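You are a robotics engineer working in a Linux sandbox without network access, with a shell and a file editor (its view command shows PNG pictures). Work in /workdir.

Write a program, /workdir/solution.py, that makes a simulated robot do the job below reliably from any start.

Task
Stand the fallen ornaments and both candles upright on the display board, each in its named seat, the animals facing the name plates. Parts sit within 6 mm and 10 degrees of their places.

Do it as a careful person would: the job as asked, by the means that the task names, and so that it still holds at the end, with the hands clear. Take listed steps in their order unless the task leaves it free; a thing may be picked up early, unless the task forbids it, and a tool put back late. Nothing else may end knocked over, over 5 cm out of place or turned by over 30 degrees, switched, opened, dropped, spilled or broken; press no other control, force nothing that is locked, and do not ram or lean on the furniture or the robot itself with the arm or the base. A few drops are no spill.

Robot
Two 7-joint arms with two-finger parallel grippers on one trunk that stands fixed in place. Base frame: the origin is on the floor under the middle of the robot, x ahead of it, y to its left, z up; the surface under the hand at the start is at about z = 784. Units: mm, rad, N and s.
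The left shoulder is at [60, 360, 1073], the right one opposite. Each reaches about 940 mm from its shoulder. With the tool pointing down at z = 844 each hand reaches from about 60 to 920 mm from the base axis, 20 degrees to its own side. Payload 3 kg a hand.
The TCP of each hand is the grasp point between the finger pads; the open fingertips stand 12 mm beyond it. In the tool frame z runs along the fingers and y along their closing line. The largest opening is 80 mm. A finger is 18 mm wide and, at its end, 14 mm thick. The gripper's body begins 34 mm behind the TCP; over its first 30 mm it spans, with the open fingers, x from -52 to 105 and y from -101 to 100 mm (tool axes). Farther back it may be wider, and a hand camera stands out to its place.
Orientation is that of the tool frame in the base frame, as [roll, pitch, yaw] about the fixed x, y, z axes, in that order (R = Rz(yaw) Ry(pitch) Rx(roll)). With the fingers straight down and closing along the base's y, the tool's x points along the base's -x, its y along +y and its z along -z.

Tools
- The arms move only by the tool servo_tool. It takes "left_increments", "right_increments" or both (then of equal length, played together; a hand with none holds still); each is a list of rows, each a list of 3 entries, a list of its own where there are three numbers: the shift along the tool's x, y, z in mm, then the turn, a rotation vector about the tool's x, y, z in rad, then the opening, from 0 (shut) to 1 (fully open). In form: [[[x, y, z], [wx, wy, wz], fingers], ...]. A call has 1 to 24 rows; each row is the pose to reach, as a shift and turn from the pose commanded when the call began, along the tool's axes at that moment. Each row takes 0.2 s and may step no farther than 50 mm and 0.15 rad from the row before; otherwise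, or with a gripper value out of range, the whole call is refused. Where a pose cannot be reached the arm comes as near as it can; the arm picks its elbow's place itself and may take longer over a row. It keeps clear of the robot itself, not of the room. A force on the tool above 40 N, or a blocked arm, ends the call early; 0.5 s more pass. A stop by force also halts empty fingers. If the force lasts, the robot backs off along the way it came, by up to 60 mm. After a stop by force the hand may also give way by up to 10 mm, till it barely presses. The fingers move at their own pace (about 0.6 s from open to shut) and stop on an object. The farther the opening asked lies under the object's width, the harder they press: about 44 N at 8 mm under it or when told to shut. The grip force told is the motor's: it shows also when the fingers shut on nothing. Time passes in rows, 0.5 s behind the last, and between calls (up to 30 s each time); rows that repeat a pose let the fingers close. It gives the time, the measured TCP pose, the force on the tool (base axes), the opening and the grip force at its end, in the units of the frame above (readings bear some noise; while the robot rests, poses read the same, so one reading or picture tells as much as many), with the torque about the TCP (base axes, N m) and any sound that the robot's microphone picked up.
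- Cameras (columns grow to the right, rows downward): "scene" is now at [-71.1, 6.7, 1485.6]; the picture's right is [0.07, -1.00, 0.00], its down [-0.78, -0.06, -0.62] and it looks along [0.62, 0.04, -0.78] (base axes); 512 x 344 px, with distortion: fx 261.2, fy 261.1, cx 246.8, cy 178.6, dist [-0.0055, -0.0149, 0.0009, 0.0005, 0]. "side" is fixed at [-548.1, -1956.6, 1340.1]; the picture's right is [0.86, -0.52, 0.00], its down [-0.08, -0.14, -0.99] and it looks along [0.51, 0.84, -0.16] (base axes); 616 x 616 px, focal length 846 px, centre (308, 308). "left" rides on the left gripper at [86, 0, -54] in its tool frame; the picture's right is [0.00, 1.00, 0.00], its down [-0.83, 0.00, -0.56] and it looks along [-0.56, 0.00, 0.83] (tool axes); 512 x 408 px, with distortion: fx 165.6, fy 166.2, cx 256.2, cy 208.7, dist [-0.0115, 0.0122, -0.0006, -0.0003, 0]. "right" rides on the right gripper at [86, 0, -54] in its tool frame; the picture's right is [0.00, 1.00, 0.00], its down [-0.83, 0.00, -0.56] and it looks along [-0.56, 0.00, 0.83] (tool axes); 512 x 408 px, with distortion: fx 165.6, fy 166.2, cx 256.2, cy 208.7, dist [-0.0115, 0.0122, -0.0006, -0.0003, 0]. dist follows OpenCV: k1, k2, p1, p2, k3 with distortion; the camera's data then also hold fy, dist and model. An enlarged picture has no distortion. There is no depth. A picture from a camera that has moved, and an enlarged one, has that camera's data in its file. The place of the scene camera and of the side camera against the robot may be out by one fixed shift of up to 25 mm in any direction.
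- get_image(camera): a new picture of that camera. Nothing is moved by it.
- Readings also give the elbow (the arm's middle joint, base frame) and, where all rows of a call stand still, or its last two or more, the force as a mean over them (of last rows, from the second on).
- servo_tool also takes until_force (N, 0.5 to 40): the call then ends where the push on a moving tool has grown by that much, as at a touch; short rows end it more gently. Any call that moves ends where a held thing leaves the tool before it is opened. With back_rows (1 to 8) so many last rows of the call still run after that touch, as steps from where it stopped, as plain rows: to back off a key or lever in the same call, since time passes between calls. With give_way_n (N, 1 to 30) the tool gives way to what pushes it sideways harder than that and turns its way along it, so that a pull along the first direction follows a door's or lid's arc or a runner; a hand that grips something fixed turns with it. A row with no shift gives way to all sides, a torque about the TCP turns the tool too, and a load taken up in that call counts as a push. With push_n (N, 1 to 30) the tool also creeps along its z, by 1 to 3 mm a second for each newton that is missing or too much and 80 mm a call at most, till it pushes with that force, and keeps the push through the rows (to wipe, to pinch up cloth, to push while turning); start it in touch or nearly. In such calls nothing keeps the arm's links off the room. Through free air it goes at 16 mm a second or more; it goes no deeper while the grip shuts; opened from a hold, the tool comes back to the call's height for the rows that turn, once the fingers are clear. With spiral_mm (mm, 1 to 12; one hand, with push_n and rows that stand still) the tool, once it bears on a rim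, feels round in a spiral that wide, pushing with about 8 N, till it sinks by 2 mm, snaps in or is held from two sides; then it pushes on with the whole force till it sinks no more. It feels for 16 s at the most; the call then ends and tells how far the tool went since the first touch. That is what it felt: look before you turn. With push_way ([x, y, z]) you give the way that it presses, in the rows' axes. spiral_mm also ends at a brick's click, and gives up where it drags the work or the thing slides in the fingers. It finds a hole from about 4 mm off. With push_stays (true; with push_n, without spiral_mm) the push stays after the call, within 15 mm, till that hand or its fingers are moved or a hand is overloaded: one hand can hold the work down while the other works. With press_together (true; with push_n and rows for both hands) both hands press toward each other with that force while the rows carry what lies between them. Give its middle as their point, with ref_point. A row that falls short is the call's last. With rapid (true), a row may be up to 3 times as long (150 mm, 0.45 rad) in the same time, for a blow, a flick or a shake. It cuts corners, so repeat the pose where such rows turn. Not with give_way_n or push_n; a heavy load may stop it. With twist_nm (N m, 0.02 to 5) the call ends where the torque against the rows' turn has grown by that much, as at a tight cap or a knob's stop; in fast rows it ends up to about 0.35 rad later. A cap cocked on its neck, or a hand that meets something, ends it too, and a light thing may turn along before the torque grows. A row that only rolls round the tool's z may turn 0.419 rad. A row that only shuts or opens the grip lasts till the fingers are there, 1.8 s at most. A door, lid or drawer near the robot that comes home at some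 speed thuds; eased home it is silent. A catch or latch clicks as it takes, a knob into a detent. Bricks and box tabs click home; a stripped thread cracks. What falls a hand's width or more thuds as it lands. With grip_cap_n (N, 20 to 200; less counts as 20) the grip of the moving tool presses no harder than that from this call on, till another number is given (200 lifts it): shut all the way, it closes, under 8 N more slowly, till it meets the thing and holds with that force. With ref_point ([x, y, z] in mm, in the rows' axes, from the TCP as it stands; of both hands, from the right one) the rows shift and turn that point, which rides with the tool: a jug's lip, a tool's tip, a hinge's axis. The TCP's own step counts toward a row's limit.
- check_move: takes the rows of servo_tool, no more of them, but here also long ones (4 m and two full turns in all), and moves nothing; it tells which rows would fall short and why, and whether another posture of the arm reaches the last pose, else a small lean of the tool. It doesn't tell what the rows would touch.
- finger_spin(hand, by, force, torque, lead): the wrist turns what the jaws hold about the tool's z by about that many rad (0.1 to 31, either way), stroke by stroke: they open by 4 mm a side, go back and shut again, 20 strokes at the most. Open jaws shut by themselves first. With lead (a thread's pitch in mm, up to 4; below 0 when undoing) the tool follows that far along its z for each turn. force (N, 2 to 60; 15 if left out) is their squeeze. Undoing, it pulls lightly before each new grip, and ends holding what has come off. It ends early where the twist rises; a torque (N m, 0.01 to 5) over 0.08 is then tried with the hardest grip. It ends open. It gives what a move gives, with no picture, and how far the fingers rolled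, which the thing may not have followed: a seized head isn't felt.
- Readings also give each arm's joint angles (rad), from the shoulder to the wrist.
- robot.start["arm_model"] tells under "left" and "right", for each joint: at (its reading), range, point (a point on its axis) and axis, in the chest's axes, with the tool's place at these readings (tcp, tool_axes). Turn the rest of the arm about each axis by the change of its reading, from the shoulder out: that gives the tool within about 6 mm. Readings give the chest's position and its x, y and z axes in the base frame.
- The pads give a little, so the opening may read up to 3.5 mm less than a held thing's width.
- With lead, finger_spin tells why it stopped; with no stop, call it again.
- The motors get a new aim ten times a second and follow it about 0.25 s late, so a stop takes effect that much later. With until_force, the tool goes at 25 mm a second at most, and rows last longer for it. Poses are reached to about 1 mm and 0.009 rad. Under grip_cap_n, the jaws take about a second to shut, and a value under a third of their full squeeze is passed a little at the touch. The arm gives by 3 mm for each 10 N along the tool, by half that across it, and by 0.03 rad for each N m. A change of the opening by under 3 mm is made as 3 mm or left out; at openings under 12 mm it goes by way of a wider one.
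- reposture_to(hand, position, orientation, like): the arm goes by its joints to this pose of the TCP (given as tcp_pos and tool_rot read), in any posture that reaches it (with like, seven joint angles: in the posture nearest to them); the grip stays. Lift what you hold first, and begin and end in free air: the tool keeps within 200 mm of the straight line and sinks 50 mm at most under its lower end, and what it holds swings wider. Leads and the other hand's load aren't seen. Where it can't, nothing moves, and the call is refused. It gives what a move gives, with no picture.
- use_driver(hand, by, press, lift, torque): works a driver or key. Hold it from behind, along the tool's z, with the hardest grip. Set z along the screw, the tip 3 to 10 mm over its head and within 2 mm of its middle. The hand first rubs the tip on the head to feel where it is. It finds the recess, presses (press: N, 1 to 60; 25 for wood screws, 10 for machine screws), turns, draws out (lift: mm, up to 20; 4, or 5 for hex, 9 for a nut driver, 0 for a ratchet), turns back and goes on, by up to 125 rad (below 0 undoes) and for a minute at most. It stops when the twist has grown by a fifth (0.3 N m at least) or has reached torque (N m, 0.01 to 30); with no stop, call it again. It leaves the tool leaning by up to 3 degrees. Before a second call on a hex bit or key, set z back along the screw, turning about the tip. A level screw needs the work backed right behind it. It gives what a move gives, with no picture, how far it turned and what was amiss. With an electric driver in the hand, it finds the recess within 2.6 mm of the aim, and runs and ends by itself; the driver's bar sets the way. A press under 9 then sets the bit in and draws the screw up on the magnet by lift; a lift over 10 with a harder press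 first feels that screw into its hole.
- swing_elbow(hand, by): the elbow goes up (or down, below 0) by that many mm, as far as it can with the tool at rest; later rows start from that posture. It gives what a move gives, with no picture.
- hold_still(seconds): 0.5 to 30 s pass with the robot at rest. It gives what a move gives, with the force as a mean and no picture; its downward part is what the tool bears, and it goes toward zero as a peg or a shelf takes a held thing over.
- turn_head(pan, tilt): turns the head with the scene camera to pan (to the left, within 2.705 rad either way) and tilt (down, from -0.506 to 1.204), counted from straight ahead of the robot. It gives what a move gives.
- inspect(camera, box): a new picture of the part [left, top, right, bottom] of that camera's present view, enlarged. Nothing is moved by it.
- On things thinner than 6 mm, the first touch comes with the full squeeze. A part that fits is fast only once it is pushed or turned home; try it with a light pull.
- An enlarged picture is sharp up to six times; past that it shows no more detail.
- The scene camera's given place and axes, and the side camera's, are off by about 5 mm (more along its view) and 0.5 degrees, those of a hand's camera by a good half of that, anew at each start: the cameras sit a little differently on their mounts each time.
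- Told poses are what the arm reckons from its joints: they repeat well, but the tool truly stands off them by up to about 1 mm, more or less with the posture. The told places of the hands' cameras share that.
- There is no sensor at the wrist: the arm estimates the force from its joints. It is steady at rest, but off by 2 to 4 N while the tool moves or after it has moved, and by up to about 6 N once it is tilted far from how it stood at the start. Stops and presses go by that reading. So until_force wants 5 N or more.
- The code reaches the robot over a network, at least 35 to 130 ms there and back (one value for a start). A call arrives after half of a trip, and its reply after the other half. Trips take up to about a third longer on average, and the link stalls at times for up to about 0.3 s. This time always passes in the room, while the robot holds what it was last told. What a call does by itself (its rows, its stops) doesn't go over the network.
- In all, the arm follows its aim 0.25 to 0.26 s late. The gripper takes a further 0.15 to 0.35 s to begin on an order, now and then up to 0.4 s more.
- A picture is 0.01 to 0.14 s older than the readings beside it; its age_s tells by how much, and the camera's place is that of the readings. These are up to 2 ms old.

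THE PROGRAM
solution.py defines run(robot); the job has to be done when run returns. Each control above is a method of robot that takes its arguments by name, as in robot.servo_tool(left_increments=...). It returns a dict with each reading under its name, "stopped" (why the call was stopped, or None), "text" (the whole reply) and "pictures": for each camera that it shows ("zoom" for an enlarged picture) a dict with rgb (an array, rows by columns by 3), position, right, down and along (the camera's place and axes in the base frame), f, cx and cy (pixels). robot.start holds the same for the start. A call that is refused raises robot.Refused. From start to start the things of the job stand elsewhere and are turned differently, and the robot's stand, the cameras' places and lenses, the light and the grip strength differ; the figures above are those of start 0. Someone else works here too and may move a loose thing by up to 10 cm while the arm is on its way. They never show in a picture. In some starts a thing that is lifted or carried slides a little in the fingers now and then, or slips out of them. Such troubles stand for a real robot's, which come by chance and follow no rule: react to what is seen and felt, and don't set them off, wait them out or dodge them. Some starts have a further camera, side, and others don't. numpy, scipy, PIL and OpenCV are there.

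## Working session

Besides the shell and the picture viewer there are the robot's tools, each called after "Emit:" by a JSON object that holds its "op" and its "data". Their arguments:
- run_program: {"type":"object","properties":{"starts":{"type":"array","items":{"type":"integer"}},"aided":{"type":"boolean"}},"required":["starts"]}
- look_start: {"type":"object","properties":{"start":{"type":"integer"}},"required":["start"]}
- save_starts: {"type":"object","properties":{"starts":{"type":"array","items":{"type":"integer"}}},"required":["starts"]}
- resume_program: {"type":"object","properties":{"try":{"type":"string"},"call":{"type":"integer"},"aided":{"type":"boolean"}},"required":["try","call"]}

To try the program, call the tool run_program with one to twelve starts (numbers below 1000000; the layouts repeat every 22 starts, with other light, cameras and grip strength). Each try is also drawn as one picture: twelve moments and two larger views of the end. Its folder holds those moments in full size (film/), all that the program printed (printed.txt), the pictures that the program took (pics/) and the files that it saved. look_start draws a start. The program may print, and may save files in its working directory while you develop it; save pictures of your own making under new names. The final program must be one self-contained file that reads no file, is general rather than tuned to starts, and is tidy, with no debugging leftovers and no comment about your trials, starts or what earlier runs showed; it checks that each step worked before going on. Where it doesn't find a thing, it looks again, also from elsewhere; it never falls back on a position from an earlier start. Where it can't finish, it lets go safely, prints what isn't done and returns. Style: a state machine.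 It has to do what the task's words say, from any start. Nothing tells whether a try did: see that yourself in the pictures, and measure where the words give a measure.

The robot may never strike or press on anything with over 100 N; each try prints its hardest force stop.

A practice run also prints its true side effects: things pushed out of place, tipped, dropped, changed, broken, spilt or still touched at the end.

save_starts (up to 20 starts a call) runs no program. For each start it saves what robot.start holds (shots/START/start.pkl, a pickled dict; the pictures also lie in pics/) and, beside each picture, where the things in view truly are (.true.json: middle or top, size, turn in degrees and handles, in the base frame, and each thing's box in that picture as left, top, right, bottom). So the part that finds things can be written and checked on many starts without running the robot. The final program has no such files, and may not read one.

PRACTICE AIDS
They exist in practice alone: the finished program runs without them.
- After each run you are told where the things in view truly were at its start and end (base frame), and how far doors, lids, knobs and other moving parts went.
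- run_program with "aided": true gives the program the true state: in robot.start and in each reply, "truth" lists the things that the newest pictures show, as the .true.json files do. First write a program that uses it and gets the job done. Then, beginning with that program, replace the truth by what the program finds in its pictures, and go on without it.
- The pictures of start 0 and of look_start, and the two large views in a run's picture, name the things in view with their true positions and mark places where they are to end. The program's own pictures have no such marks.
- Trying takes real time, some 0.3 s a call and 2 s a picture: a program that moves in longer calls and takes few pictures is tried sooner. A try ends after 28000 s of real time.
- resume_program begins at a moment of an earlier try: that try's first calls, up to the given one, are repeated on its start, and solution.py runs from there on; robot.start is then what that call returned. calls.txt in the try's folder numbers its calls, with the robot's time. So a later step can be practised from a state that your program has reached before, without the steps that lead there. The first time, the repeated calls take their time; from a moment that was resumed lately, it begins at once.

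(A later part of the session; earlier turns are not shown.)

View /workdir/viz/ends049.png

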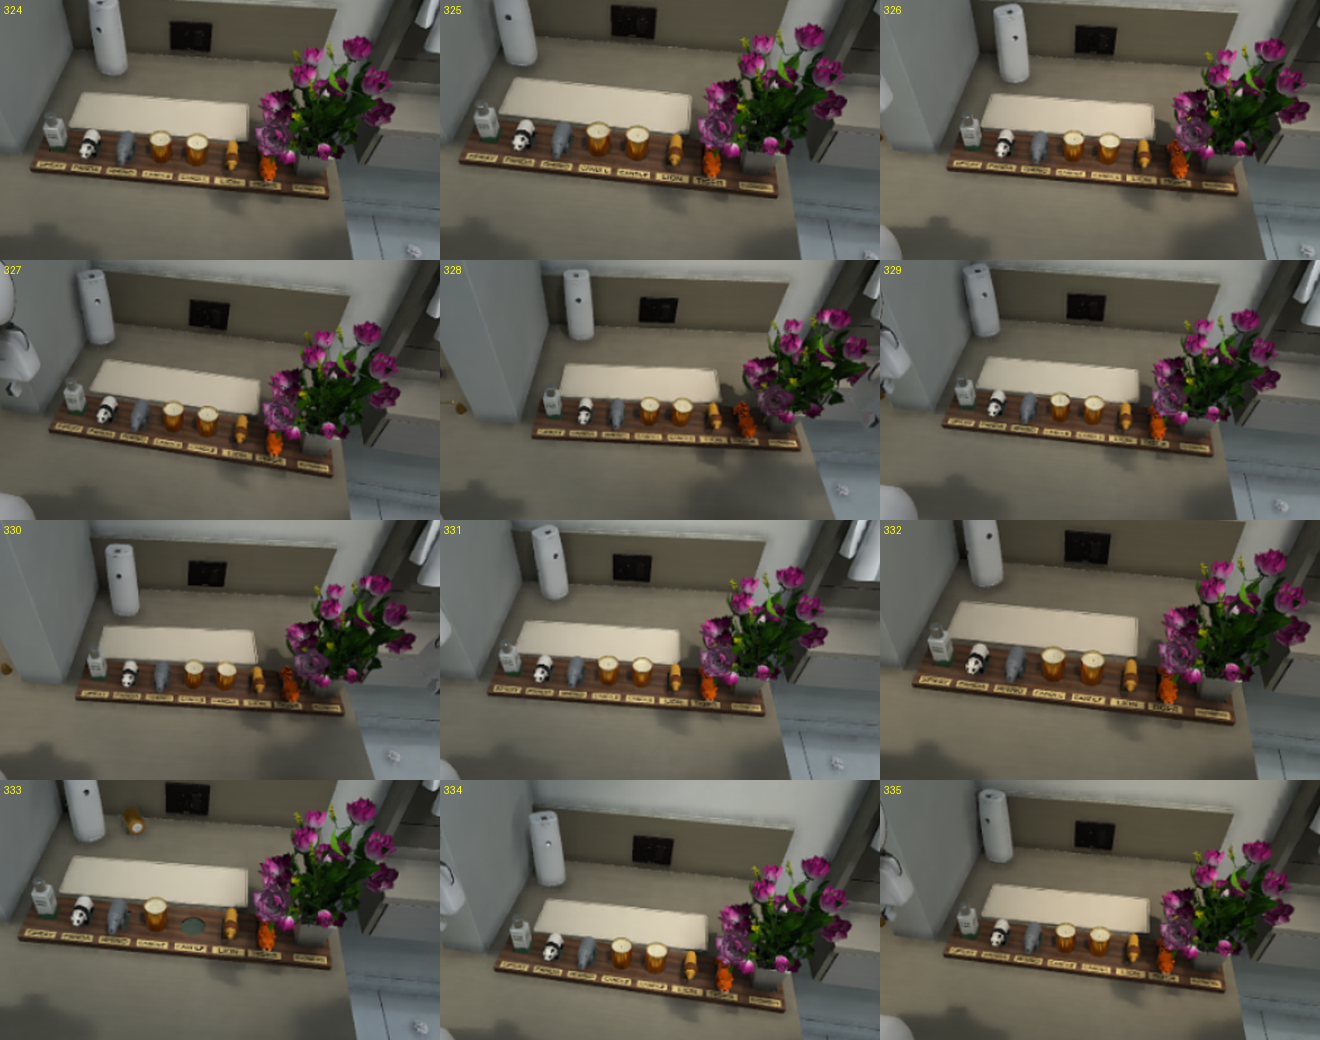

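```bash
cd /workdir && cut -c1-200 src/35_shapes.py
```

```text
# ------------------------------------------------------- the things of the job

ONE, PAIR, ROUND, SQUARE = range(4)
ALL_ROUND, HALF_ROUND = range(0, 360, 10), range(0, 181, 10)
SIDEWAYS = [side + lean for side in (0, 180) for lean in range(-50, 51, 10)]
DEPTHS = ((12.5, 0.0), (9.0, 1.5), (5.5, 6.0))      # how far the fingertips pass the grip's point, and the cost
SIDE_RESTS = ((0, 0), (88, 0), (-88, 0), (113, -4), (-113, -4), (180, -6), (0, 40))


class Grasp:
    """A tool pose in a thing's own frame, with the width that the fingers meet there and what using it costs.

    A rough one may turn the thing, and only does to get it out of a tight place.
    """

    def __init__(self, tool, width, cost=0.0, rough=False):
        self.tool, self.width, self.cost, self.rough = tool, width, cost, rough
        self.opening = min(OPENING, 2 * math.ceil((width + 9) / 2))
        self.lean = math.acos(np.clip(-tool[2, 2], -1, 1)) / DEG

    def carried(self, shape):
        """The balls of a thing that is held like this, in the tool frame."""
        return move_balls(inverse(self.tool), shape.balls)

    def headroom(self):
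        """How far the hand stays above the ground when the thing stands upright."""
        balls = move_balls(self.tool, np.vstack([Gripper.at(self.opening).points, WRIST_BALLS]))
        return (balls[:, 2] - balls[:, 3]).min()


class Shape:
    """A thing's form. Each part is the hull of some spheres (x, y, z, radius) and has one colour.

    The origin is the middle of the footprint, z is up and x is where an animal looks. Rests are the
    (roll, pitch) at which it can lie, leans those at which its foliage can prop it up. The sign is the
    colour that it is spotted by. A grip is a point, a closing line, the angles about that line to come
    from, and a cost. A disc (z, radius, up or down) is a pale round face. A crease is an edge that shows
    within the outline: its two ends, the faces that meet there and what kind of edge it is.
    """

    def __init__(self, parts, sign, rests, grips, rough_grips=(), folds=1, foliage=(), leans=(), discs=(), creases=()):
        self.sign, self.folds, self.leafy = sign, folds, bool(foliage)
        self.grips = [(*grip, False) for grip in grips] + [(*grip, True) for grip in rough_grips]
        self.rests, self.leans = ([turn(Y, pitch) @ turn(X, roll) for roll, pitch in angles] for angles in (rests, leans))
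        self.discs, self.creases = discs, creases
        self.foliage = np.array(foliage, float).reshape(-1, 4)
        self.parts, balls = [], [self.foliage]
        for colour, kind, spheres in parts:
            spheres = np.array(spheres, float)
            if kind in (ONE, PAIR):
                for side in (1, -1)[:1 + kind]:
                    self.parts.append((colour, spheres * (1, side, 1, 1)))
                    balls += [self.strung(a, b) for a, b in itertools.combinations_with_replacement(self.parts[-1][1], 2)]
            else:
                self.parts.append((colour, np.vstack([self.ring(sphere, kind, 32 if kind == ROUND else 4) for sphere in spheres])))
                balls.append(self.packed(spheres[0], spheres[-1], kind))
        self.spheres = np.vstack([spheres for _, spheres in self.parts])
        self.balls = np.unique(np.vstack(balls).round(2), axis=0)
        low, high = (self.spheres[:, :3] - self.spheres[:, 3:]).min(0), (self.spheres[:, :3] + self.spheres[:, 3:]).max(0)
        self.centre, self.radius, self.height = (low + high) / 2, np.linalg.norm(high - low) / 2, high[2]
        self.least_width = (high - low).min()
        marked = np.vstack([self.foliage] + [spheres for colour, spheres in self.parts if colour == sign])
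        self.sign_centre = np.average(marked[:, :3], 0, marked[:, 3] ** 2)

    @staticmethod
    def strung(a, b):
        return np.linspace(a, b, 1 + math.ceil(np.linalg.norm((a - b)[:3]) / max(5, 0.8 * min(a[3], b[3]))))

    @staticmethod
    def ring(sphere, kind, count):
        angles = (np.arange(count) / count + 1 / 8) * 2 * math.pi
        around = np.column_stack([np.cos(angles), np.sin(angles)])
        if kind == SQUARE:
            around /= np.abs(around).max(1, keepdims=True)
        return np.hstack([around * sphere[0], np.tile(sphere[2:], (count, 1))])

    def packed(self, bottom, top, kind, radius=7.0):
        """Balls that line the walls of a round or square part."""
        bottom, top = [np.array([x + r - radius, 0, z + end * (r - radius), radius])
                       for (x, _, z, r), end in ((bottom, -1), (top, 1))]
        if top[2] < bottom[2]:
            return np.zeros((0, 4))
        layers = np.linspace(bottom, top, 2 + int((top[2] - bottom[2]) / 12))
        return np.vstack([self.ring(layer, kind, 8 if top[0] < 13 else 16) for layer in layers])

    def silhouettes(self, local, count):
        """Each part's silhouette for an eye that sees the thing at this pose: corners and supporting lines."""
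        angles = np.arange(count) * 2 * math.pi / count
        ways = np.column_stack([np.cos(angles), np.sin(angles)])
        centres, radii = apply(local, self.spheres[:, :3]), self.spheres[:, 3:]
        along, depth = centres[:, :2] @ ways.T, np.maximum(centres[:, 2:], radii + 1)
        reach = (along * depth + radii * np.sqrt(along ** 2 + depth ** 2 - radii ** 2)) / (depth ** 2 - radii ** 2)
        ends = np.cumsum([0] + [len(spheres) for _, spheres in self.parts])
        outermost = np.array([first + reach[first:end].argmax(0) for first, end in zip(ends, ends[1:])])
        lines = reach[outermost, np.arange(count)]
        normals = unit(np.dstack([np.broadcast_to(ways, lines.shape + (2,)), -lines]))
        return centres[outermost] + normals * radii[outermost], lines, ways

    def outline(self, frame, eye, spacing=1.5):
        """Points on the outline as seen from the eye, their outward normals and what each belongs to."""
        sight = looking(eye, apply(frame, self.centre))
        corners, lines, ways = self.silhouettes(inverse(sight) @ frame, 48)
        sides = (np.roll(corners, -1, 1) - corners).reshape(-1, 3)
        normals = np.cross(sides, unit(corners.reshape(-1, 3)))
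        lengths = np.linalg.norm(normals, axis=1)
        ends = np.cumsum(lengths)
        stations = np.arange(spacing / 2, ends[-1], spacing)
        side = np.searchsorted(ends, stations)
        points = corners.reshape(-1, 3)[side] + sides[side] * (1 - (ends[side] - stations) / lengths[side])[:, None]
        part = side // len(ways)
        outside = (((points[:, :2] / points[:, 2:]) @ ways.T)[:, None] - lines).max(2) * points[:, 2:]
        outside[np.arange(len(points)), part] = 1
        free = outside.min(1) > 0.05
        colours = np.array([colour for colour, _ in self.parts])
        pieces = [(apply(sight, points[free]), unit(normals[side[free]]) @ sight[:3, :3].T, colours[part[free]])]
        for rim in self.disc_rims(frame, eye):
            across = unit(np.cross(np.roll(rim, -1, 0) - np.roll(rim, 1, 0), rim - eye))
            near = (rim - rim.mean(0)) @ unit(eye - rim.mean(0)) > -2
            pieces.append((rim[near], across[near], np.full(near.sum(), "pale")))
        for ends, faces, kind in self.creases:
            (first, last), faces = apply(frame, ends), faces @ frame[:3, :3].T
            if (faces @ unit(eye - (first + last) / 2)).min() > 0.15:
                line = np.linspace(first, last, int(np.linalg.norm(last - first) / spacing))
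                pieces.append((line, unit(np.cross(last - first, line - eye)), np.full(len(line), kind)))
        return [np.concatenate(column) for column in zip(*pieces)]

    def disc_rims(self, frame, eye):
        """The rims of the discs that face the eye."""
        own = apply(inverse(frame), eye)
        return [apply(frame, self.ring((radius, 0, z, 0), ROUND, 48)[:, :3])
                for z, radius, facing in self.discs if unit(own - Z * z)[2] * facing > 0.2]

    def landmarks(self, frame):
        """A few points spread over the thing."""
        return apply(frame, self.spheres[::1 + len(self.spheres) // 16, :3])

    def lowest(self, frame):
        """Height of the lowest point, foliage aside."""
        return float((apply(frame, self.spheres[:, :3])[:, 2] - self.spheres[:, 3]).min())

    def resting(self, rotation, place):
        """The pose with this rotation that has its centre over a place on the ground."""
        frame = pose(rotation, np.asarray(place, float) - rotation @ self.centre)
        return shifted(frame, Z * (place[2] - self.lowest(frame)))

    def variants(self, frame):
        """All poses that cannot be told from this one."""
        count = 1 if self.leafy else self.folds
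        if self.discs and abs(frame[2, 2]) < 0.7:
            frame = tool_pose(frame[:3, 3], frame[:3, 2], Z)
        return np.array([frame @ pose(turn(Z, 360 * k / count)) for k in range(count)])

    def grasps(self):
        """All ways to grip along the grips that keep the hand clear of the thing."""
        found = []
        for point, closing, angles, cost, rough in self.grips:
            across = unit(np.cross(closing, np.cross(-Z if abs(closing[2]) < 0.7 else Y, closing)))
            for angle, flip, (depth, toll) in itertools.product(angles, (1, -1), DEPTHS):
                tool = backed(tool_pose(point, turn(closing, angle) @ across, closing * flip), FINGERTIP - depth)
                balls = move_balls(inverse(tool), self.balls)
                outside = np.maximum(np.abs(balls[:, [0, 2]] - (0, PAD_MIDDLE)) - 9, 0)
                bulge = balls[:, 3] ** 2 - (outside ** 2).sum(1)
                sides, bulge = balls[bulge > 0, 1], np.sqrt(bulge[bulge > 0])
                if not len(sides):
                    continue
                low, high = (sides - bulge).min(), (sides + bulge).max()
                grasp = Grasp(tool @ pose(None, Y * (low + high) / 2), high - low, cost + toll, rough)
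                balls[:, 1] -= (low + high) / 2
                swept = np.vstack([balls + (0, 0, back, 0) for back in (0, 8, 16, 28)])
                slack = (Gripper.at(grasp.opening).boxes.distance(swept[:, :3]) - swept[:, 3]).min()
                pinched = (Gripper.at(grasp.width + 1).boxes.distance(balls[:, :3]) - balls[:, 3]).min()
                if slack > 1.5 and pinched > -0.5 and abs(low + high) < 10:
                    grasp.cost += max(0, 4 - slack) / 3
                    found.append(grasp)
        return found


def animal_grips(waist, height, hip, shoulder, feet):
    """Across the flanks, from back to belly between the legs, or from back to feet. Places are along the body."""
    grips = [((waist, 0, height), Y, ALL_ROUND, 0)]
    grips += [((x, 0, height - 2), Y, range(-40, 41, 10), abs(x - waist) / 40)
              for x in (hip, (hip + waist) / 2, (waist + shoulder) / 2, shoulder)]
    for roll in range(-30, 31, 10):
        closing = turn(X, roll) @ Z
        grips += [((waist - back, 0, height), closing, SIDEWAYS, abs(roll) / 100 + back / 20) for back in (0, 3)]
        grips += [((x, 0, height) - 9 * closing, closing, SIDEWAYS, 0.5 + abs(roll) / 50) for x in feet if abs(roll) < 30]
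    return grips + [((waist, 0, height), turn(X, roll) @ Z, ALL_ROUND[::2], 2) for roll in (-75, -60, -45, 45, 60, 75)]


def limb_grips(head, legs):
    """By the head, which is at (x, z), or across a pair of legs."""
    closings = [turn(Y, pitch) @ Z for pitch in (-40, -20, 0, 20, 40)] + [turn(X, roll) @ Z for roll in (-60, -30, 30, 60, 90)]
    grips = [((head[0], 0, head[1]), closing, abs(closing[1])) for closing in closings]
    grips += [((x, 0, 9), Y, 2) for x in legs]
    return [(point, closing, ALL_ROUND[::2], cost) for point, closing, cost in grips]


def pot_grips(heights, leans):
    """From each of the four sides, under the leaves. The lower the grip, the more a tilted pot sags in it."""
    return [(turn(Z, yaw) @ (-19.5, 0, z), turn(Z, yaw) @ Y, [-lean for lean in leans], (64 - z) / 8)
            for yaw in range(0, 360, 90) for z in heights]


def pot_creases():
    """The corners of the walls, the border of the bottom, and both borders of the light band round the top."""
    side = [([(26.4, 26.4, 8), (33.9, 33.9, 72)], [X, Y], "corner"), ([(26, -22, 0.7), (26, 22, 0.7)], [X, -Z], "corner"),
            ([(35.5, 31, 81), (35.5, -31, 81)], [X, Z], "band"), ([(33.8, -30, 82.4), (33.8, 30, 82.4)], [Z], "band")]
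    return [(ends @ turn(Z, yaw), faces @ turn(Z, yaw), kind) for yaw in range(0, 360, 90) for ends, faces, kind in side]


SHAPES = {
    "lion": Shape([
        ("ochre", ONE, [(-19.2, 0, 36.7, 11.4), (19.1, 0, 36.8, 13.4)]),
        ("brown", ONE, [(31.3, 0, 44.8, 16.1)]),
        ("ochre", ONE, [(43.2, 0, 45.8, 9.6), (53.3, 0, 41.9, 5.1)]),
        ("ochre", PAIR, [(-21.1, 8.5, 29.6, 6.1), (-21.2, 8.6, 4.2, 4.2)]),
        ("ochre", PAIR, [(21.2, 8.6, 29.4, 6.0), (21.2, 8.6, 4.2, 4.2)]),
        ("ochre", ONE, [(-30.6, 0, 41.5, 1.6), (-41.6, 0, 20.9, 2.4)])],
        "ochre", SIDE_RESTS, animal_grips(0, 37, -18, 23, (-19,)), limb_grips((31, 45), (21, -21))),
    "panda": Shape([
        ("white", ONE, [(-15.0, 0, 33.5, 16.6), (6.9, 0, 34.6, 17.1)]),
        ("black", ONE, [(17.7, 0, 35.0, 16.9)]),
        ("white", ONE, [(38.9, 0, 40.0, 13.6), (50.7, 0, 36.4, 6.7)]),
        ("black", PAIR, [(36.0, 10.7, 52.0, 3.9)]),
        ("black", PAIR, [(-19.0, 10.2, 24.1, 7.5), (-19.2, 10.1, 5.3, 5.3)]),
        ("black", PAIR, [(19.0, 10.0, 25.8, 7.6), (19.1, 10.1, 5.4, 5.4)]),
        ("black", ONE, [(-11.6, 0, 26.7, 9.8), (12.4, 0, 27.2, 9.7)])],
        "black", SIDE_RESTS, animal_grips(0, 34, -17, 19, (-17, 17)), limb_grips((39, 40), (19, -19))),
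    "rhino": Shape([
        ("slate", ONE, [(-18.0, 0, 36.1, 16.4), (18.9, 0, 36.6, 17.8)]),
        ("slate", ONE, [(31.2, 0, 36.1, 13.1), (55.2, 0, 27.4, 7.3)]),
        ("slate", ONE, [(57.5, 0, 33.6, 3.4), (63.2, 0, 48.0, 0.8)]),
        ("slate", PAIR, [(36.3, 6.8, 49.6, 1.8)]),
        ("slate", PAIR, [(-19.8, 10.8, 27.5, 8.6), (-20.0, 11.2, 6.0, 6.0)]),
        ("slate", PAIR, [(20.3, 10.7, 28.9, 8.6), (20.1, 11.2, 6.0, 6.0)]),
        ("slate", ONE, [(-33.3, 0, 41.2, 2.3), (-38.0, 0, 26.4, 1.5)])],
        "slate", SIDE_RESTS, animal_grips(0, 36, -18, 20, (-18, 18)), limb_grips((44, 32), (20, -20))),
    "tiger": Shape([
        ("orange", ONE, [(-22.3, 0, 40.3, 12.9), (21.1, 0, 35.5, 13.4)]),
        ("orange", PAIR, [(27.4, 4.1, 49.6, 8.2), (31.2, 8.3, 39.9, 8.6)]),
        ("orange", ONE, [(31.4, 0, 35.1, 13.2), (50.7, 0, 42.9, 9.2)]),
        ("orange", ONE, [(59.5, 0, 41.7, 13.5), (69.2, 0, 38.1, 9.7), (59.4, 7.5, 35.3, 6.8), (59.4, -7.5, 35.3, 6.8)]),
        ("orange", PAIR, [(55.3, 12.5, 55.9, 3.0), (57.0, 7.7, 50.1, 4.4)]),
        ("orange", ONE, [(28.5, 9.4, 32.1, 6.8), (33.4, 10.1, 5.2, 3.3)]),
        ("orange", ONE, [(34.1, 10.1, 3.8, 3.8), (38.5, 10.1, 2.9, 3.0)]),
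        ("orange", ONE, [(28.8, -9.8, 31.4, 6.8), (25.8, -10.3, 7.1, 3.5)]),
        ("orange", ONE, [(27.2, -10.3, 3.9, 3.7), (31.5, -10.2, 3.1, 3.0)]),
        ("orange", ONE, [(-21.5, 7.2, 39.2, 8.4), (-13.6, 9.4, 22.1, 5.6)]),
        ("orange", ONE, [(-17.9, 9.7, 18.2, 3.5), (-15.4, 9.7, 6.0, 3.1)]),
        ("orange", ONE, [(-14.3, 9.8, 3.4, 3.3), (-9.5, 9.9, 2.9, 2.9)]),
        ("orange", ONE, [(-21.3, -7.1, 38.4, 9.5), (-22.2, -10.7, 24.6, 5.9)]),
        ("orange", ONE, [(-25.1, -10.5, 23.1, 5.5), (-39.4, -10.7, 15.2, 3.3)]),
        ("orange", ONE, [(-40.5, -10.8, 14.5, 3.3), (-37.5, -10.7, 3.3, 3.1)]),
        ("orange", ONE, [(-37.0, -10.6, 3.3, 3.3), (-32.6, -10.6, 3.0, 2.9)]),
        ("orange", ONE, [(-32.0, 0, 45.3, 3.5), (-41.8, 0.3, 38.6, 2.3)]),
        ("orange", ONE, [(-41.9, 0.5, 36.0, 2.3), (-48.3, 2.3, 17.3, 2.0)]),
        ("orange", ONE, [(-49.8, 2.3, 15.7, 2.1), (-59.8, 2.5, 13.6, 1.9)])],
        "orange", SIDE_RESTS, animal_grips(7, 38, -20, 30, (31,)), limb_grips((62, 41), (30,))),
    "candle": Shape(
        [("gold", ROUND, [(19.65, 0, 4.6, 4.6), (24.8, 0, 62.0, 0.5)])],
        "gold", ((0, 0), (-88, 0), (180, 0)),
        [((0, 0, z), X, HALF_ROUND, abs(z - 33) / 40) for z in (31, 40, 47)] + [((0, 0, 31), Z, (0,), 1.0)],
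        [((0, 0, 31), turn(Y, skew) @ X, range(50, 131, 20), abs(skew) / 15) for skew in (-30, -15, 15, 30)]
        + [((0, 0, 31), turn(axis, skew) @ Z, (0,), abs(skew) / 15) for axis in (X, Y) for skew in (-10, 10)],
        folds=12, discs=((0, 15.0, -1), (62.5, 22.4, 1))),
    "spray": Shape([
        ("green", SQUARE, [(13.7, 0, 3.6, 3.6), (13.9, 0, 27.5, 3.7)]),
        ("white", SQUARE, [(13.5, 0, 29.5, 4.1), (13.65, 0, 78.1, 4.4)]),
        ("grey", ROUND, [(11.2, 0, 82.0, 1.2), (10.35, 0, 106.05, 1.75)])],
        "green", ((0, 0), (90, 0)),
        [((0, 0, z), X, HALF_ROUND, abs(z - 46) / 60) for z in (46, 60, 73)],
        [((0, 0, z), turn(Z, skew) @ X, range(70, 111, 10), abs(skew) / 15) for z in (46, 60) for skew in (-25, 25, 45)]
        + [((0, -9, z), X, range(70, 111, 10), 2) for z in (34, 46, 60)], folds=4),
    "pot": Shape(
        [("white", SQUARE, [(24.3, 0, 2.5, 2.5), (33.1, 0, 78.6, 3.0)])],
        "leaf", ((0, 0), (0, 84)), pot_grips((54, 64), range(60, 121, 10)) + pot_grips((34, 44), (60, 70, 80)),
        pot_grips((34, 44), range(90, 121, 10)), folds=4, creases=pot_creases(),
        leans=((-65, 0), (-60, -31), (0, -48), (33, -40), (55, 0), (63, 27)),
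        foliage=[(-49, -10, 95, 14), (-2, -36, 98, 18), (10, 0, 114, 33), (-86, -4, 131, 36), (-41, 16, 135, 51),
                 (-34, 64, 138, 29), (-86, -56, 142, 24), (-142, -36, 150, 20), (-34, -88, 154, 27), (-30, -4, 162, 63),
                 (-96, 12, 168, 48), (-2, -36, 182, 50), (-90, -72, 194, 36), (-106, -136, 198, 27), (-58, -100, 210, 42),
                 (-58, 48, 210, 40), (-16, -114, 222, 42), (-22, 0, 226, 74), (-86, -160, 234, 23), (-134, -144, 240, 36),
                 (-46, -12, 238, 58), (18, -60, 242, 39), (18, 84, 262, 23), (-76, -128, 270, 30), (2, -44, 270, 56),
                 (10, -120, 274, 21), (-18, -32, 282, 49), (26, -76, 298, 40), (34, 62, 302, 32), (18, 0, 294, 44)]),
}
```

```bash
cd /workdir && cat src/80_skills.py
```

```text
# ------------------------------------------------------------------ handling

RIM_HEIGHT = 4.7
RIM_SEARCH = ((0, 0), (0, 0), (2.5, 0), (-2.5, 0), (0, 2), (0, -2), (0, 0))


def grip(hand, thing, grasp, frame):
    """Shuts the fingers on the thing at this pose, and checks by their opening that they hold it as meant."""
    width = hand.shut()
    least = 0.55 * min(thing.shape.least_width, grasp.width) if grasp.rough else grasp.width - 9
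    if not least < width < min(grasp.width + 6, grasp.opening - 3):
        raise Trouble(f"the {hand.name} hand met {width:.0f} mm in place of the {thing.name}'s {grasp.width:.0f} mm")
    off = apply(inverse(frame @ grasp.tool), hand.tool[:3, 3]) * (1, 0, 1)
    hand.load, hand.grasp = thing, Grasp(grasp.tool @ pose(None, off), grasp.width)


def close_in(hand, thing, goal):
    if hand.line(backed(goal, 45), 10, PULL_N) or hand.feel(goal) > 4:
        raise Trouble(f"the {hand.name} hand met something on its way to the {thing.name}")


def pick_up(thing, reach, views):
    """Grips the thing. Returns False, without touching it, if a last look calls for another plan."""
    hand, grasp, shape = reach.hand, reach.grasp, thing.shape
    cell = hand.cell
    hand.other.park()
    hand.open(grasp.opening)
    reach.enter()
    views.insert(0, zoom_on(cell.cameras[hand.name], shape, thing.pose))
    locate(cell, thing, views)
    place = nearest(shape.variants(thing.pose), reach.place)
    goal = place @ grasp.tool
    if departs(goal, reach.goal, 8, 8) or clearance(pick_obstacles(cell, thing), approaches(goal[None]), grasp.opening)[0] < 0:
        return False
    thing.failed_grips.append(goal)
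    close_in(hand, thing, goal)
    grip(hand, thing, grasp, place)
    thing.failed_grips.pop()
    thing.made_way = thing.seat is not None
    thing.pose, thing.seat, thing.picked_at = None, None, place
    thing.picks[reach.purpose] += 1
    return True


def measure_load(hand, helper):
    """Sees how the held thing sits in the fingers, with the hand's own camera and one that looks from the side."""
    shape = hand.load.shape
    views = [zoom_on(camera, shape, hand.load_pose) for camera in (helper, hand.cell.cameras[hand.name])]
    squared = shape.folds > 1 and not shape.leafy and hand.width < hand.grasp.width + 1.5
    frame = fit_held(shape, hand.load_pose, backed(hand.tool, -PAD_MIDDLE), views, hand.cell.screens(), squared)
    hand.grasp = Grasp(inverse(frame) @ hand.tool, hand.grasp.width)
    return views


def has_sagged(hand):
    """Looks whether a pot has turned in the fingers under its own weight, which swings its flowers far."""
    before = hand.grasp
    if hand.load.shape.leafy:
        measure_load(hand, hand.cell.cameras["scene"])
    return departs(hand.grasp.tool, before.tool, 12, 8)


def hand_over(gives):
    """Passes the held thing to the other hand. Returns False if it has moved in the fingers too far for this plan."""
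    giver, taker, grasp = gives.hand, gives.takes.hand, gives.takes.grasp
    thing, planned = giver.load, giver.grasp
    giver.travel(gives.joints[-1], gives.goal)
    if has_sagged(giver):
        return False
    taker.open(grasp.opening)
    gives.takes.enter()
    measure_load(giver, giver.cell.cameras[taker.name])
    goal = giver.load_pose @ grasp.tool
    if departs(giver.grasp.tool, planned.tool, 12, 15) or passing_gap(giver.grasp, grasp, inverse(giver.tool) @ goal) < 1:
        return False
    close_in(taker, thing, goal)
    grip(taker, thing, grasp, giver.load_pose)
    let_go(giver)
    taker.check({"stopped": None})
    return True


def let_go(hand):
    """Opens the fingers and draws the hand back along them."""
    opening = hand.grasp.opening
    hand.load = hand.grasp = None
    hand.open(opening)
    hand.line(backed(hand.tool, APPROACH), 6, PULL_N)


def post_watch(holder, goal):
    """Brings the other hand's camera to watch a setting down; if there is no room, the head's has to do."""
    reach = plan_watch(holder, goal)
    if reach:
        reach.hand.open(OPENING)
        reach.enter()
    return holder.cell.cameras[reach.hand.name if reach else "scene"]


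def lower(hand, goal):
    """Feels down to the goal and a little beyond. Returns how far above it the held thing came to bear."""
    hand.settle(shifted(goal, Z * (POCKET_DEPTH + 4)))
    hand.feel(shifted(goal, -Z * 7), 2)
    return hand.tool[2, 3] - goal[2, 3]


def set_down(reach):
    """Sets the held thing on the reach's place and returns the views of it there.

    Returns None, still holding it, if it or the board has moved too far for this plan.
    """
    hand, thing, place, seat = reach.hand, reach.hand.load, reach.place, reach.seat
    cell = hand.cell
    hand.other.park()
    reach.enter()
    watcher = post_watch(hand, reach.goal)
    if not board_stays(cell, overview(cell)):
        return None
    for attempt, aside in enumerate(RIM_SEARCH):
        for height in (HOVER, 16, 13)[bool(attempt):]:
            if hand.line(shifted(place @ hand.grasp.tool, Z * height), 6, PULL_N):
                raise Trouble(f"the {thing.name} met something on its way down")
            believed = hand.load_pose
            measure_load(hand, watcher)
            goal = place @ hand.grasp.tool
            if departs(goal, reach.goal, 15, 15) or clearance(cell.obstacles(hand), descents(goal[None]), hand.grasp.opening)[0] < 0:
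                return None
            if height < HOVER and not departs(believed, hand.load_pose, 1.2, 2):
                break
        height = lower(hand, shifted(goal, (*aside, 0)))
        measure_load(hand, watcher)
        if not seat or (height < RIM_HEIGHT and (sits_in(cell, seat, hand.load_pose) or attempt == len(RIM_SEARCH) - 1)):
            thing.pose = hand.load_pose
            let_go(hand)
            return [zoom_on(camera, thing.shape, thing.pose) for camera in (watcher, cell.cameras[hand.name])]
        hand.line(shifted(hand.tool, Z * 8), 4, PULL_N)
    raise Trouble(f"the {thing.name} does not go into its seat")


def shift_aside(hand):
    """Lifts the gripped thing a little and lays it down farther from the others."""
    thing, start = hand.load, hand.tool
    reach = plan_shifting(hand, thing, hand.grasp, thing.picked_at)
    if reach:
        shift = (reach.place - thing.picked_at)[:3, 3]
        hand.line(shifted(start, Z * 12 + shift * (0.5, 0, 0)), 4, PULL_N)
        hand.line(shifted(start, Z * 12 + shift), 5, PULL_N)
        hand.feel(shifted(hand.tool, Z * (start[2, 3] - hand.tool[2, 3])), 2)
    thing.pose = shifted(thing.picked_at, (hand.tool - start)[:3, 3] * (1, 1, 0))
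    let_go(hand)


def sits_in(cell, seat, frame):
    """Whether a thing at this pose stands in the seat: in place, facing the right way, with no foot on the rim."""
    off = inverse(nearest(seat.poses(cell.board), frame)) @ frame
    feet = apply(off, border(np.zeros(3), seat.half - 4, seat.round)[0])
    return not departs(off, np.eye(4), 5, 180 if seat.round else 8) and is_upright(off) and feet[:, 2].max() < RIM_HEIGHT


def check_seat(cell, thing, views):
    """Measures whether the thing stands in a free seat of its name, and notes that seat."""
    shape, screens, thing.seat = thing.shape, cell.screens(thing), None
    for seat in cell.free_seats(thing) if is_upright(thing.pose) else ():
        off = (seat.poses(cell.board)[0] - thing.pose)[:3, 3]
        if np.linalg.norm(off) < 12:
            free = fit(shape, thing.pose, views, SEATED_PLAY, screens)
            flush = fit(shape, shifted(levelled(thing.pose), Z * off[2]), views, FLUSH_PLAY, screens)
            on_rim = mean_agreement(shape, free, views, screens) > mean_agreement(shape, flush, views, screens) + 0.05
            thing.pose = free if on_rim else flush
            thing.seat = seat if sits_in(cell, seat, thing.pose) else None
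    return thing.seat is not None
```

```bash
cd /workdir && cat src/36_room.py; cat runs/049_start333/printed.txt | head -60
```

```text
# ---------------------------------------------- the board and the room round it
# Places are in the board's frame: origin in the middle of its top, x away from the name plates.
# The room's frame is the board's as it is first found.

TABLE_HEIGHT = 784.0
BOARD_HALF = np.array([65.0, 340.0])
BOARD_THICKNESS = 17.0
POCKET_DEPTH, FELT_DEPTH = 6.0, 3.2
PLATE_X, PLATE_Z, PLATE_HALF = -51.5, 1.0, np.array([9.45, 34.4])
SEAT_X = 11.0
TABLE_TOP = (((-340, -380), (417, 385)), ((-340, 0), (-20, 520)))
FURNITURE = (
    ((-333, -369, -800), (417, 1200, -BOARD_THICKNESS)),                      # table
    ((412, -1500, -800), (700, 1500, 1500)),                                  # wall
    ((-28, 377, -20), (417, 513, 1500)),                                      # pillar
    ((-90, 505, -20), (417, 1200, 1500)),                                     # other people's things
    ((200, -1500, -800), (417, -495, -40)),                                   # dresser
    ((355, -1500, -40), (417, -495, 1500)),                                   # mirror
    ((220, -1500, 140), (417, -510, 1500)))                                   # curtain
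BOARD_BOX = ((*-BOARD_HALF, -BOARD_THICKNESS), (*BOARD_HALF, 0))
BEHIND_BOARD = ((70, -480, -20), (417, 385, 205))
FRESHENER = Shape.strung(np.array([0, 0, 20, 46]), np.array([0, 0, 185, 46]))
ROBOT_STAND = ((-400, -500, 0), (170, 500, 742))                              # in the base frame


class Seat:
    def __init__(self, name, y, length, width):
        self.name, self.centre, self.half = name, np.array([SEAT_X, y, 0.0]), np.array([length, width]) / 2
        self.round = name == "candle"

    def poses(self, board):
        """The ways in which its thing may stand in it; an animal has one, facing the name plate."""
        folds = SHAPES[self.name].folds
        return np.array([board @ pose(turn(Z, 180 + 360 * k / folds), self.centre - Z * POCKET_DEPTH) for k in range(folds)])


SEATS = [Seat("spray", 289.6, 38.7, 38.7), Seat("panda", 206.7, 54.6, 36.2), Seat("rhino", 123.8, 57.6, 39.2),
         Seat("candle", 40.8, 53.1, 53.1), Seat("candle", -42.2, 53.1, 53.1), Seat("lion", -123.3, 57.1, 31.2),
         Seat("tiger", -200.4, 87.9, 33.2), Seat("pot", -295.6, 59.5, 59.5)]

# The pot comes last, because its flowers overhang the seats beside it.
ORDER = ("panda", "rhino", "lion", "spray", "candle", "candle", "tiger", "pot")
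place: the panda slipped out of the left hand
the panda stands in its seat
lift: the rhino slipped out of the left hand
the lion stands in its seat
the spray stands in its seat
the candle stands in its seat
the tiger stands in its seat
the candle stands in its seat
the candle stands in its seat
the pot stands in its seat
the pot stands in its seat
the pot stands in its seat
Not done: candle
```

```bash
cd /workdir && cat dev/stuck.py dev/stuck2.py dev/offline.py tools/run.sh; sed -n 1,140p src/40_hand.py
```

```text
def stuck_cell():
    st={}
    for l in open('/workdir/runs/045_start303/printed.txt'):
        m=__import__('re').match(r'((?:left|right)_[a-z_ ]+?) ([-\d\[].*)',l)
        if m: st[m.group(1)]=eval(m.group(2))
    d=load_rec('042_start303'); i=len(d['views'])-1
    c=cell_at(d,i,0)
    for k in st:
        if k.startswith(('left_','right_')): c.robot.r[k]=st[k]
    c.robot.start['arm_model']=d['start']['arm_model']
    c.readings.update(c.robot.r)
    pot=c.things[-1]; pot.seat=None; pot.pose=None
    R,L=c.hands['right'],c.hands['left']
    gs,tools=takings(pot.shape); best=None
    for g,t in zip(gs,tools):
        f=R.tool@inverse(t); e=5*abs(math.degrees(math.acos(f[2,2]))-10)+np.linalg.norm(apply(f,(40,-48.6,163))-(310,0,1101))+abs((math.degrees(math.atan2(f[1,0],f[0,0]))+121+180)%360-180)
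        if best is None or e<best[0]: best=(e,Grasp(t,g.width,g.cost),f)
    R.load,R.grasp,R.fingers=pot,best[1],0.; L.fingers=1.; pot.picked_at=best[2]
    return c,best
if __name__=='__main__' and len(sys.argv)>1:
    c,best=stuck_cell(); print(best[0],six(best[2]),apply(best[2],SHAPES['pot'].centre))
    L=c.hands['left']; o=c.obstacles(L)
    print('gap',L.gap(L.joints[None],o,L.width), 'limits',L.arm.low,L.arm.high, 'home',L.home)
    tools,links=L.arm.outline(L.joints[None])
    print(o.hand_gap(tools,80),o.ball_gap(links),ball_gaps(move_balls(tools,Gripper.at(80).points[::3]),L.arm.column))
    print([round(float(o.ball_gap(links[:,k:k+1])[0])) for k in range(links.shape[1])])
    for k in range(8):
        t=time.time()
        try: w=L.find_way(L.home,o); print('ok',len(w),time.time()-t)
        except Trouble as e: print(e,time.time()-t)
for k in range(4):
    c,best=stuck_cell(); R,L=c.hands['right'],c.hands['left']
    f=pose(turn(Z,0)); frame=best[2]@pose(turn(Z,90*k)); R.grasp=Grasp(inverse(frame)@R.tool,R.grasp.width)
    c.robot.r['right_width']=70; 
    old=c.robot.servo_tool
    def st(**kw):
        r=old(**kw); c.robot.r['right_width']=r['right_width']=70; return r
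    c.robot.servo_tool=st
    print('turn',k,'gap',L.gap(L.joints[None],c.obstacles(L),L.width).round())
    for n in range(4):
        try: L.park(); print('  parked after',n,'right at',R.tool[:3,3].round(),len(c.robot.trace)); break
        except Trouble as e: print('  ',e,'right at',R.tool[:3,3].round(),'left at',L.tool[:3,3].round())
    r=plan_seating(R,R.load,R.grasp); print('  seat',r and r.cost)
    if r: r.enter(); print('  entered',[t for t in c.robot.trace if t[0]=='right'])
import pickle,sys,time,json,glob
sys.path.insert(0,'/workdir/tools')
from grid import grid
np.set_printoptions(precision=2,suppress=True,linewidth=200)
class OffCam:
    def __init__(s,name): s.cell=None; s.name=name; s.error=np.eye(4); s.cast=np.zeros(3); s.anchor=None; s.hand=name in HANDS
def old_views(run,cams):
    out=[]
    for p in pickle.load(open(f'/workdir/runs/{run}/shots.pkl','rb')):
        if p['cam'] not in cams: continue
        boxes=[]
        for h,T,w in (('left',p['TL'],p['wl']),('right',p['TR'],p['wr'])): boxes+=(Gripper.at(w).in_view if h==p['cam'] else Gripper.at(w).boxes).moved(T)
        v=View(cams[p['cam']],p,boxes,np.vstack([move_balls(T,WRIST_BALLS) for T in (p['TL'],p['TR'])])); v.tag=p['tag']; v.rgb=p['rgb']; out.append(v)
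    return out
def draw(v,pts,size=320,zoom=True,cols=None):
    uv=v.pixels(pts)
    if not len(uv): return np.zeros((size,size,3),np.uint8)
    c=(uv.min(0)+uv.max(0))/2; k=size/(np.ptp(uv,axis=0).max()*1.3)
    if not zoom: c=v.size/2; k=size/v.size.max()
    M=np.array([[k,0,size/2-k*c[0]],[0,k,size/2-k*c[1]]])
    im=cv2.warpAffine(v.rgb[:,:,::-1].copy(),M,(size,size),flags=cv2.INTER_CUBIC); im=cv2.convertScaleAbs(im,alpha=110/max(im.mean(),50))
    for i,u in enumerate(uv@M[:,:2].T+M[:,2]): cv2.circle(im,tuple((u*8).astype(int)),5,(255,0,255) if cols is None or cols[i] else (0,255,0),-1,cv2.LINE_AA,3)
    return im
def six(T): return np.r_[T[:3,3],Rotation.from_matrix(T[:3,:3]).as_euler('xyz',degrees=True)]
def load_rec(run,final=True):
    d=pickle.load(open(sorted(glob.glob(f'/workdir/runs/{run}*/rec.pkl'),key=len)[0],'rb')); cams={n:OffCam(n) for n in('left','right','scene')}
    for r in d['views']:
        r['things']=[('pot' if n=='flo'+'wers' else n,p) for n,p in r['things']]; r['tag']=r['tag'].replace('flo'+'wers','pot')
        if 'fitted' in r and r['fitted'][0]=='flo'+'wers': r['fitted']=('pot',r['fitted'][1])
    for n,c in cams.items(): c.error=d['errors'][n]; c.cast=d['casts'][n]
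    d['cams']=cams; cc=Cell.__new__(Cell); cc.board=cc.room=d['board']
    for c in cams.values(): c.cell=cc
    def view(i):
        r=d['views'][i]; p=dict(r['picture']); p['rgb']=cv2.imdecode(p['jpg'],1)
        v=View(cams[r['cam']],p,[b for n,h in r['hands'].items() for b in (Gripper.at(h[1]).in_view if n==r['cam'] else Gripper.at(h[1]).boxes).moved(h[0])],r['balls']); v.rgb=p['rgb']; v.tag=r['tag']; v.rec=r; v.number=i; v.told=r.get('anchor',np.eye(4))@v.told; return v
    d['view']=view; d['tags']=[(r['cam'],r['tag']) for r in d['views']]
    d['of']=lambda tag,hand: [view(i) for i,(c,t) in enumerate(d['tags']) if t==tag and (c!='scene')==hand]
    return d
def known(d,i,name=None,k=0):
    r=d['views'][i]; P=[p for n,p in r['things'] if n==name]; return P[k]
def screens_of(d,i,name,k=0):
    r=d['views'][i]; skip=[j for j,(n,p) in enumerate(r['things']) if n==name][k]
    return [move_balls(p,SHAPES[n].balls) for j,(n,p) in enumerate(r['things']) if j!=skip and p is not None]
def show(v,shape,frame,size=280,screens=()):
    p=shape.outline(frame,v.eye)[0]; return draw(v,p,size,cols=v.sees(p,screens))
def true_of(d,name):
    out={}
    for r in d['views']:
        for t in r['truth'] or ():
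            if name in t['name'] and 'small' not in t['name'] and 'snuffer' not in t['name']: out[tuple(np.round(np.array(t['centre'])/30))]=t
    return list(out.values())
def cell_at(d,i,n=0):
    c=Cell(FakeRobot(n)); r=d['views'][i]; c.board=c.room=d['board']; c.freshener=r['freshener']
    for t,(_,p),s in zip(c.things,r['things'],r['seats']): t.pose=p; t.seat=None if s is None else SEATS[s]
    for h in c.hands.values(): c.robot.set(h.name,h.arm.outline(h.home[None])[0][0],h.home)
    c.readings.update(c.robot.r); return c
#!/bin/bash
# usage: tools/run.sh script.py args : runs the script after all modules and the offline helpers
f=$1; shift; cat /workdir/src/*.py /workdir/dev/offline.py /workdir/dev/fake.py $f > /tmp/all_$$.py; OMP_NUM_THREADS=1 OPENBLAS_NUM_THREADS=1 python3 /tmp/all_$$.py "$@"


# -------------------------------------------------------------------- motion

HOMES = ((310, 420, 1080), (240, 600, 1130))
TRAVEL_MARGIN = 22.0
FREE_GAP = 18.0
LONGEST_HOP = 0.9
TOUCH_N, PULL_N, FIRM_N, GRIP_N = 7.0, 15.0, 14.0, 40.0


class Hand:
    """One arm with its gripper: readings, planned travel and guarded straight moves."""

    def __init__(self, cell, name):
        start = cell.robot.start
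        self.cell, self.name = cell, name
        self.arm = Arm(start["arm_model"][name], pose(np.array(start["chest axes"]).T, start["chest position"]))
        self.fingers = min(1.0, start[name + "_width"] / OPENING)
        self.load = self.grasp = None
        self.travelled, self.shunned, self.barred = 0.0, np.zeros((0, 7)), []
        self.random = np.random.default_rng(0)
        joints, costs = self.arm.postures(np.array([hanging((x, math.copysign(y, self.arm.shoulder[1]), z)) for x, y, z in HOMES]))
        self.homes = joints[np.arange(len(HOMES)), costs.argmin(1)]

    def reading(self, key):
        return self.cell.readings[f"{self.name}_{key}"]

    @property
    def tool(self):
        return pose(Rotation.from_euler("xyz", self.reading("tool_rot")).as_matrix(), self.reading("tcp_pos"))

    @property
    def joints(self):
        return np.array(self.reading("joint angles"))

    @property
    def width(self):
        return self.reading("width")

    @property
    def other(self):
        return self.cell.hands[HANDS[1 - HANDS.index(self.name)]]

    @property
    def load_pose(self):
        return self.tool @ inverse(self.grasp.tool)

    @property
    def lost_load(self):
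        return self.load is not None and self.width < 0.5 * min(self.load.shape.least_width, self.grasp.width)

    def load_balls(self):
        return self.grasp.carried(self.load.shape) if self.load else None

    def solid(self, joints=None, opening=None, gripper=True):
        """Boxes and balls of this arm, as an obstacle to the other one."""
        tools, links = self.arm.outline((self.joints if joints is None else joints)[None])
        balls = [links[0], self.arm.column, move_balls(tools[0], WRIST_BALLS)]
        if not gripper:
            return [], balls
        if self.load:
            balls.append(move_balls(tools[0], self.load_balls()))
        return Gripper.at(self.width if opening is None else opening).boxes.moved(tools[0]), balls

    def gap(self, joints, obstacles, opening, load=None):
        """Clearance of the whole arm and of a load (balls in the tool frame) at each posture."""
        tools, links = self.arm.outline(joints)
        gap = np.minimum(obstacles.hand_gap(tools, opening), obstacles.ball_gap(links))
        gap = np.minimum(gap, ball_gaps(move_balls(tools, Gripper.at(opening).points[::3]), self.arm.column))
        if load is not None:
            gap = np.minimum(gap, np.minimum(obstacles.ball_gap(move_balls(tools, load)), self.arm.load_gap(tools, links, load)))
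        return gap

    def way_free(self, a, b, obstacles, margin):
        joints = np.linspace(a, b, int(np.abs(b - a).max() / 0.045) + 2)
        if self.barred and cdist(joints, self.barred, "chebyshev").min() < 0.06:
            return False
        load = self.load_balls()
        return all((self.gap(part, obstacles, self.width, load) >= margin(part)).all()
                   for part in (joints[2::5], joints) if len(part))

    def detours(self, start, goal, count, spread):
        """Postures that put the tool above or beside its straight way."""
        mix = np.clip(self.random.uniform(-0.2, 1.2, (count, 1)), 0, 1)
        joints = start + (goal - start) * mix + self.random.normal(0, spread, (count, 7))
        tools = self.arm.outline(np.vstack([start, goal, joints]))[0]
        offsets = self.random.uniform((-200, -120, 0), (80, 120, 300), (count, 3)) * self.random.random((count, 1)) ** 0.7
        tools[2:, :3, 3] = tools[0, :3, 3] + (tools[1, :3, 3] - tools[0, :3, 3]) * mix + offsets
        joints, found = self.arm.refine(tools[2:], joints, 12, False)
        return joints[found]

    def find_way(self, goal, obstacles):
        """Postures to pass on a clear way to the goal: a lazily checked road map. Only its ends may be tight."""
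        def margin(joints):
            widening = tight + 80 * np.abs(joints[:, None] - ends).max(2)
            return np.minimum(widening.min(1), np.clip(tight.min(), room, TRAVEL_MARGIN))

        start, load, room = self.joints, self.load_balls(), TRAVEL_MARGIN
        ends = np.array([start, goal])
        tight = self.gap(ends, obstacles, self.width, load)
        if tight[1] < -5:
            raise Blocked(f"the {self.name} hand's goal is not clear")
        tight -= 0.25 * np.abs(tight) + 1
        if self.way_free(start, goal, obstacles, margin):
            return [goal]
        for count, spread, room in ((50, 0.05, TRAVEL_MARGIN), (120, 0.25, 12), (240, 0.6, 3)):
            nodes = np.vstack([ends, self.detours(start, goal, count, spread)])
            gaps = self.gap(nodes, obstacles, self.width, load)
            usable = (gaps > margin(nodes) + 3) | (np.arange(len(nodes)) < 2)
            nodes, toll = nodes[usable], np.maximum(0, 50 - gaps[usable]) / 100
            height = self.arm.outline(nodes)[0][:, 2, 3]
            toll += (height - height.min()) / (250 if self.load else 1000)
            length = cdist(*[nodes * (1.5, 1.5, 1, 1.2, 0.7, 0.7, 0.4)] * 2) + 0.2 + (toll[:, None] + toll[None]) / 2
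            checked = set()
            for _ in range(3 * count):
                total, before = dijkstra(length, indices=0, return_predecessors=True)
                if not np.isfinite(total[1]):
                    break
                way = [1]
                while way[0] != 0:
                    way.insert(0, before[way[0]])
                for a, b in zip(way, way[1:]):
                    if (a, b) not in checked and not self.way_free(nodes[a], nodes[b], obstacles, margin):
                        length[a, b] = length[b, a] = 0
                        break
                    checked.add((a, b))
                else:
                    return list(nodes[way[1:]])
        raise Blocked(f"no clear way for the {self.name} hand")

    def hop(self, a, b, tool=None):
        """Goes from posture to posture, in pieces so short that the tool stays near the straight line of each.

        Returns False if the arm has taken another posture on the way.
        """
        tools = self.arm.outline(np.linspace(a, b, 11))[0]
        places, target = tools[:, :3, 3], tools[-1] if tool is None else tool
        astray = np.linalg.norm(places - np.linspace(places[0], places[-1], 11), axis=1).max()
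```

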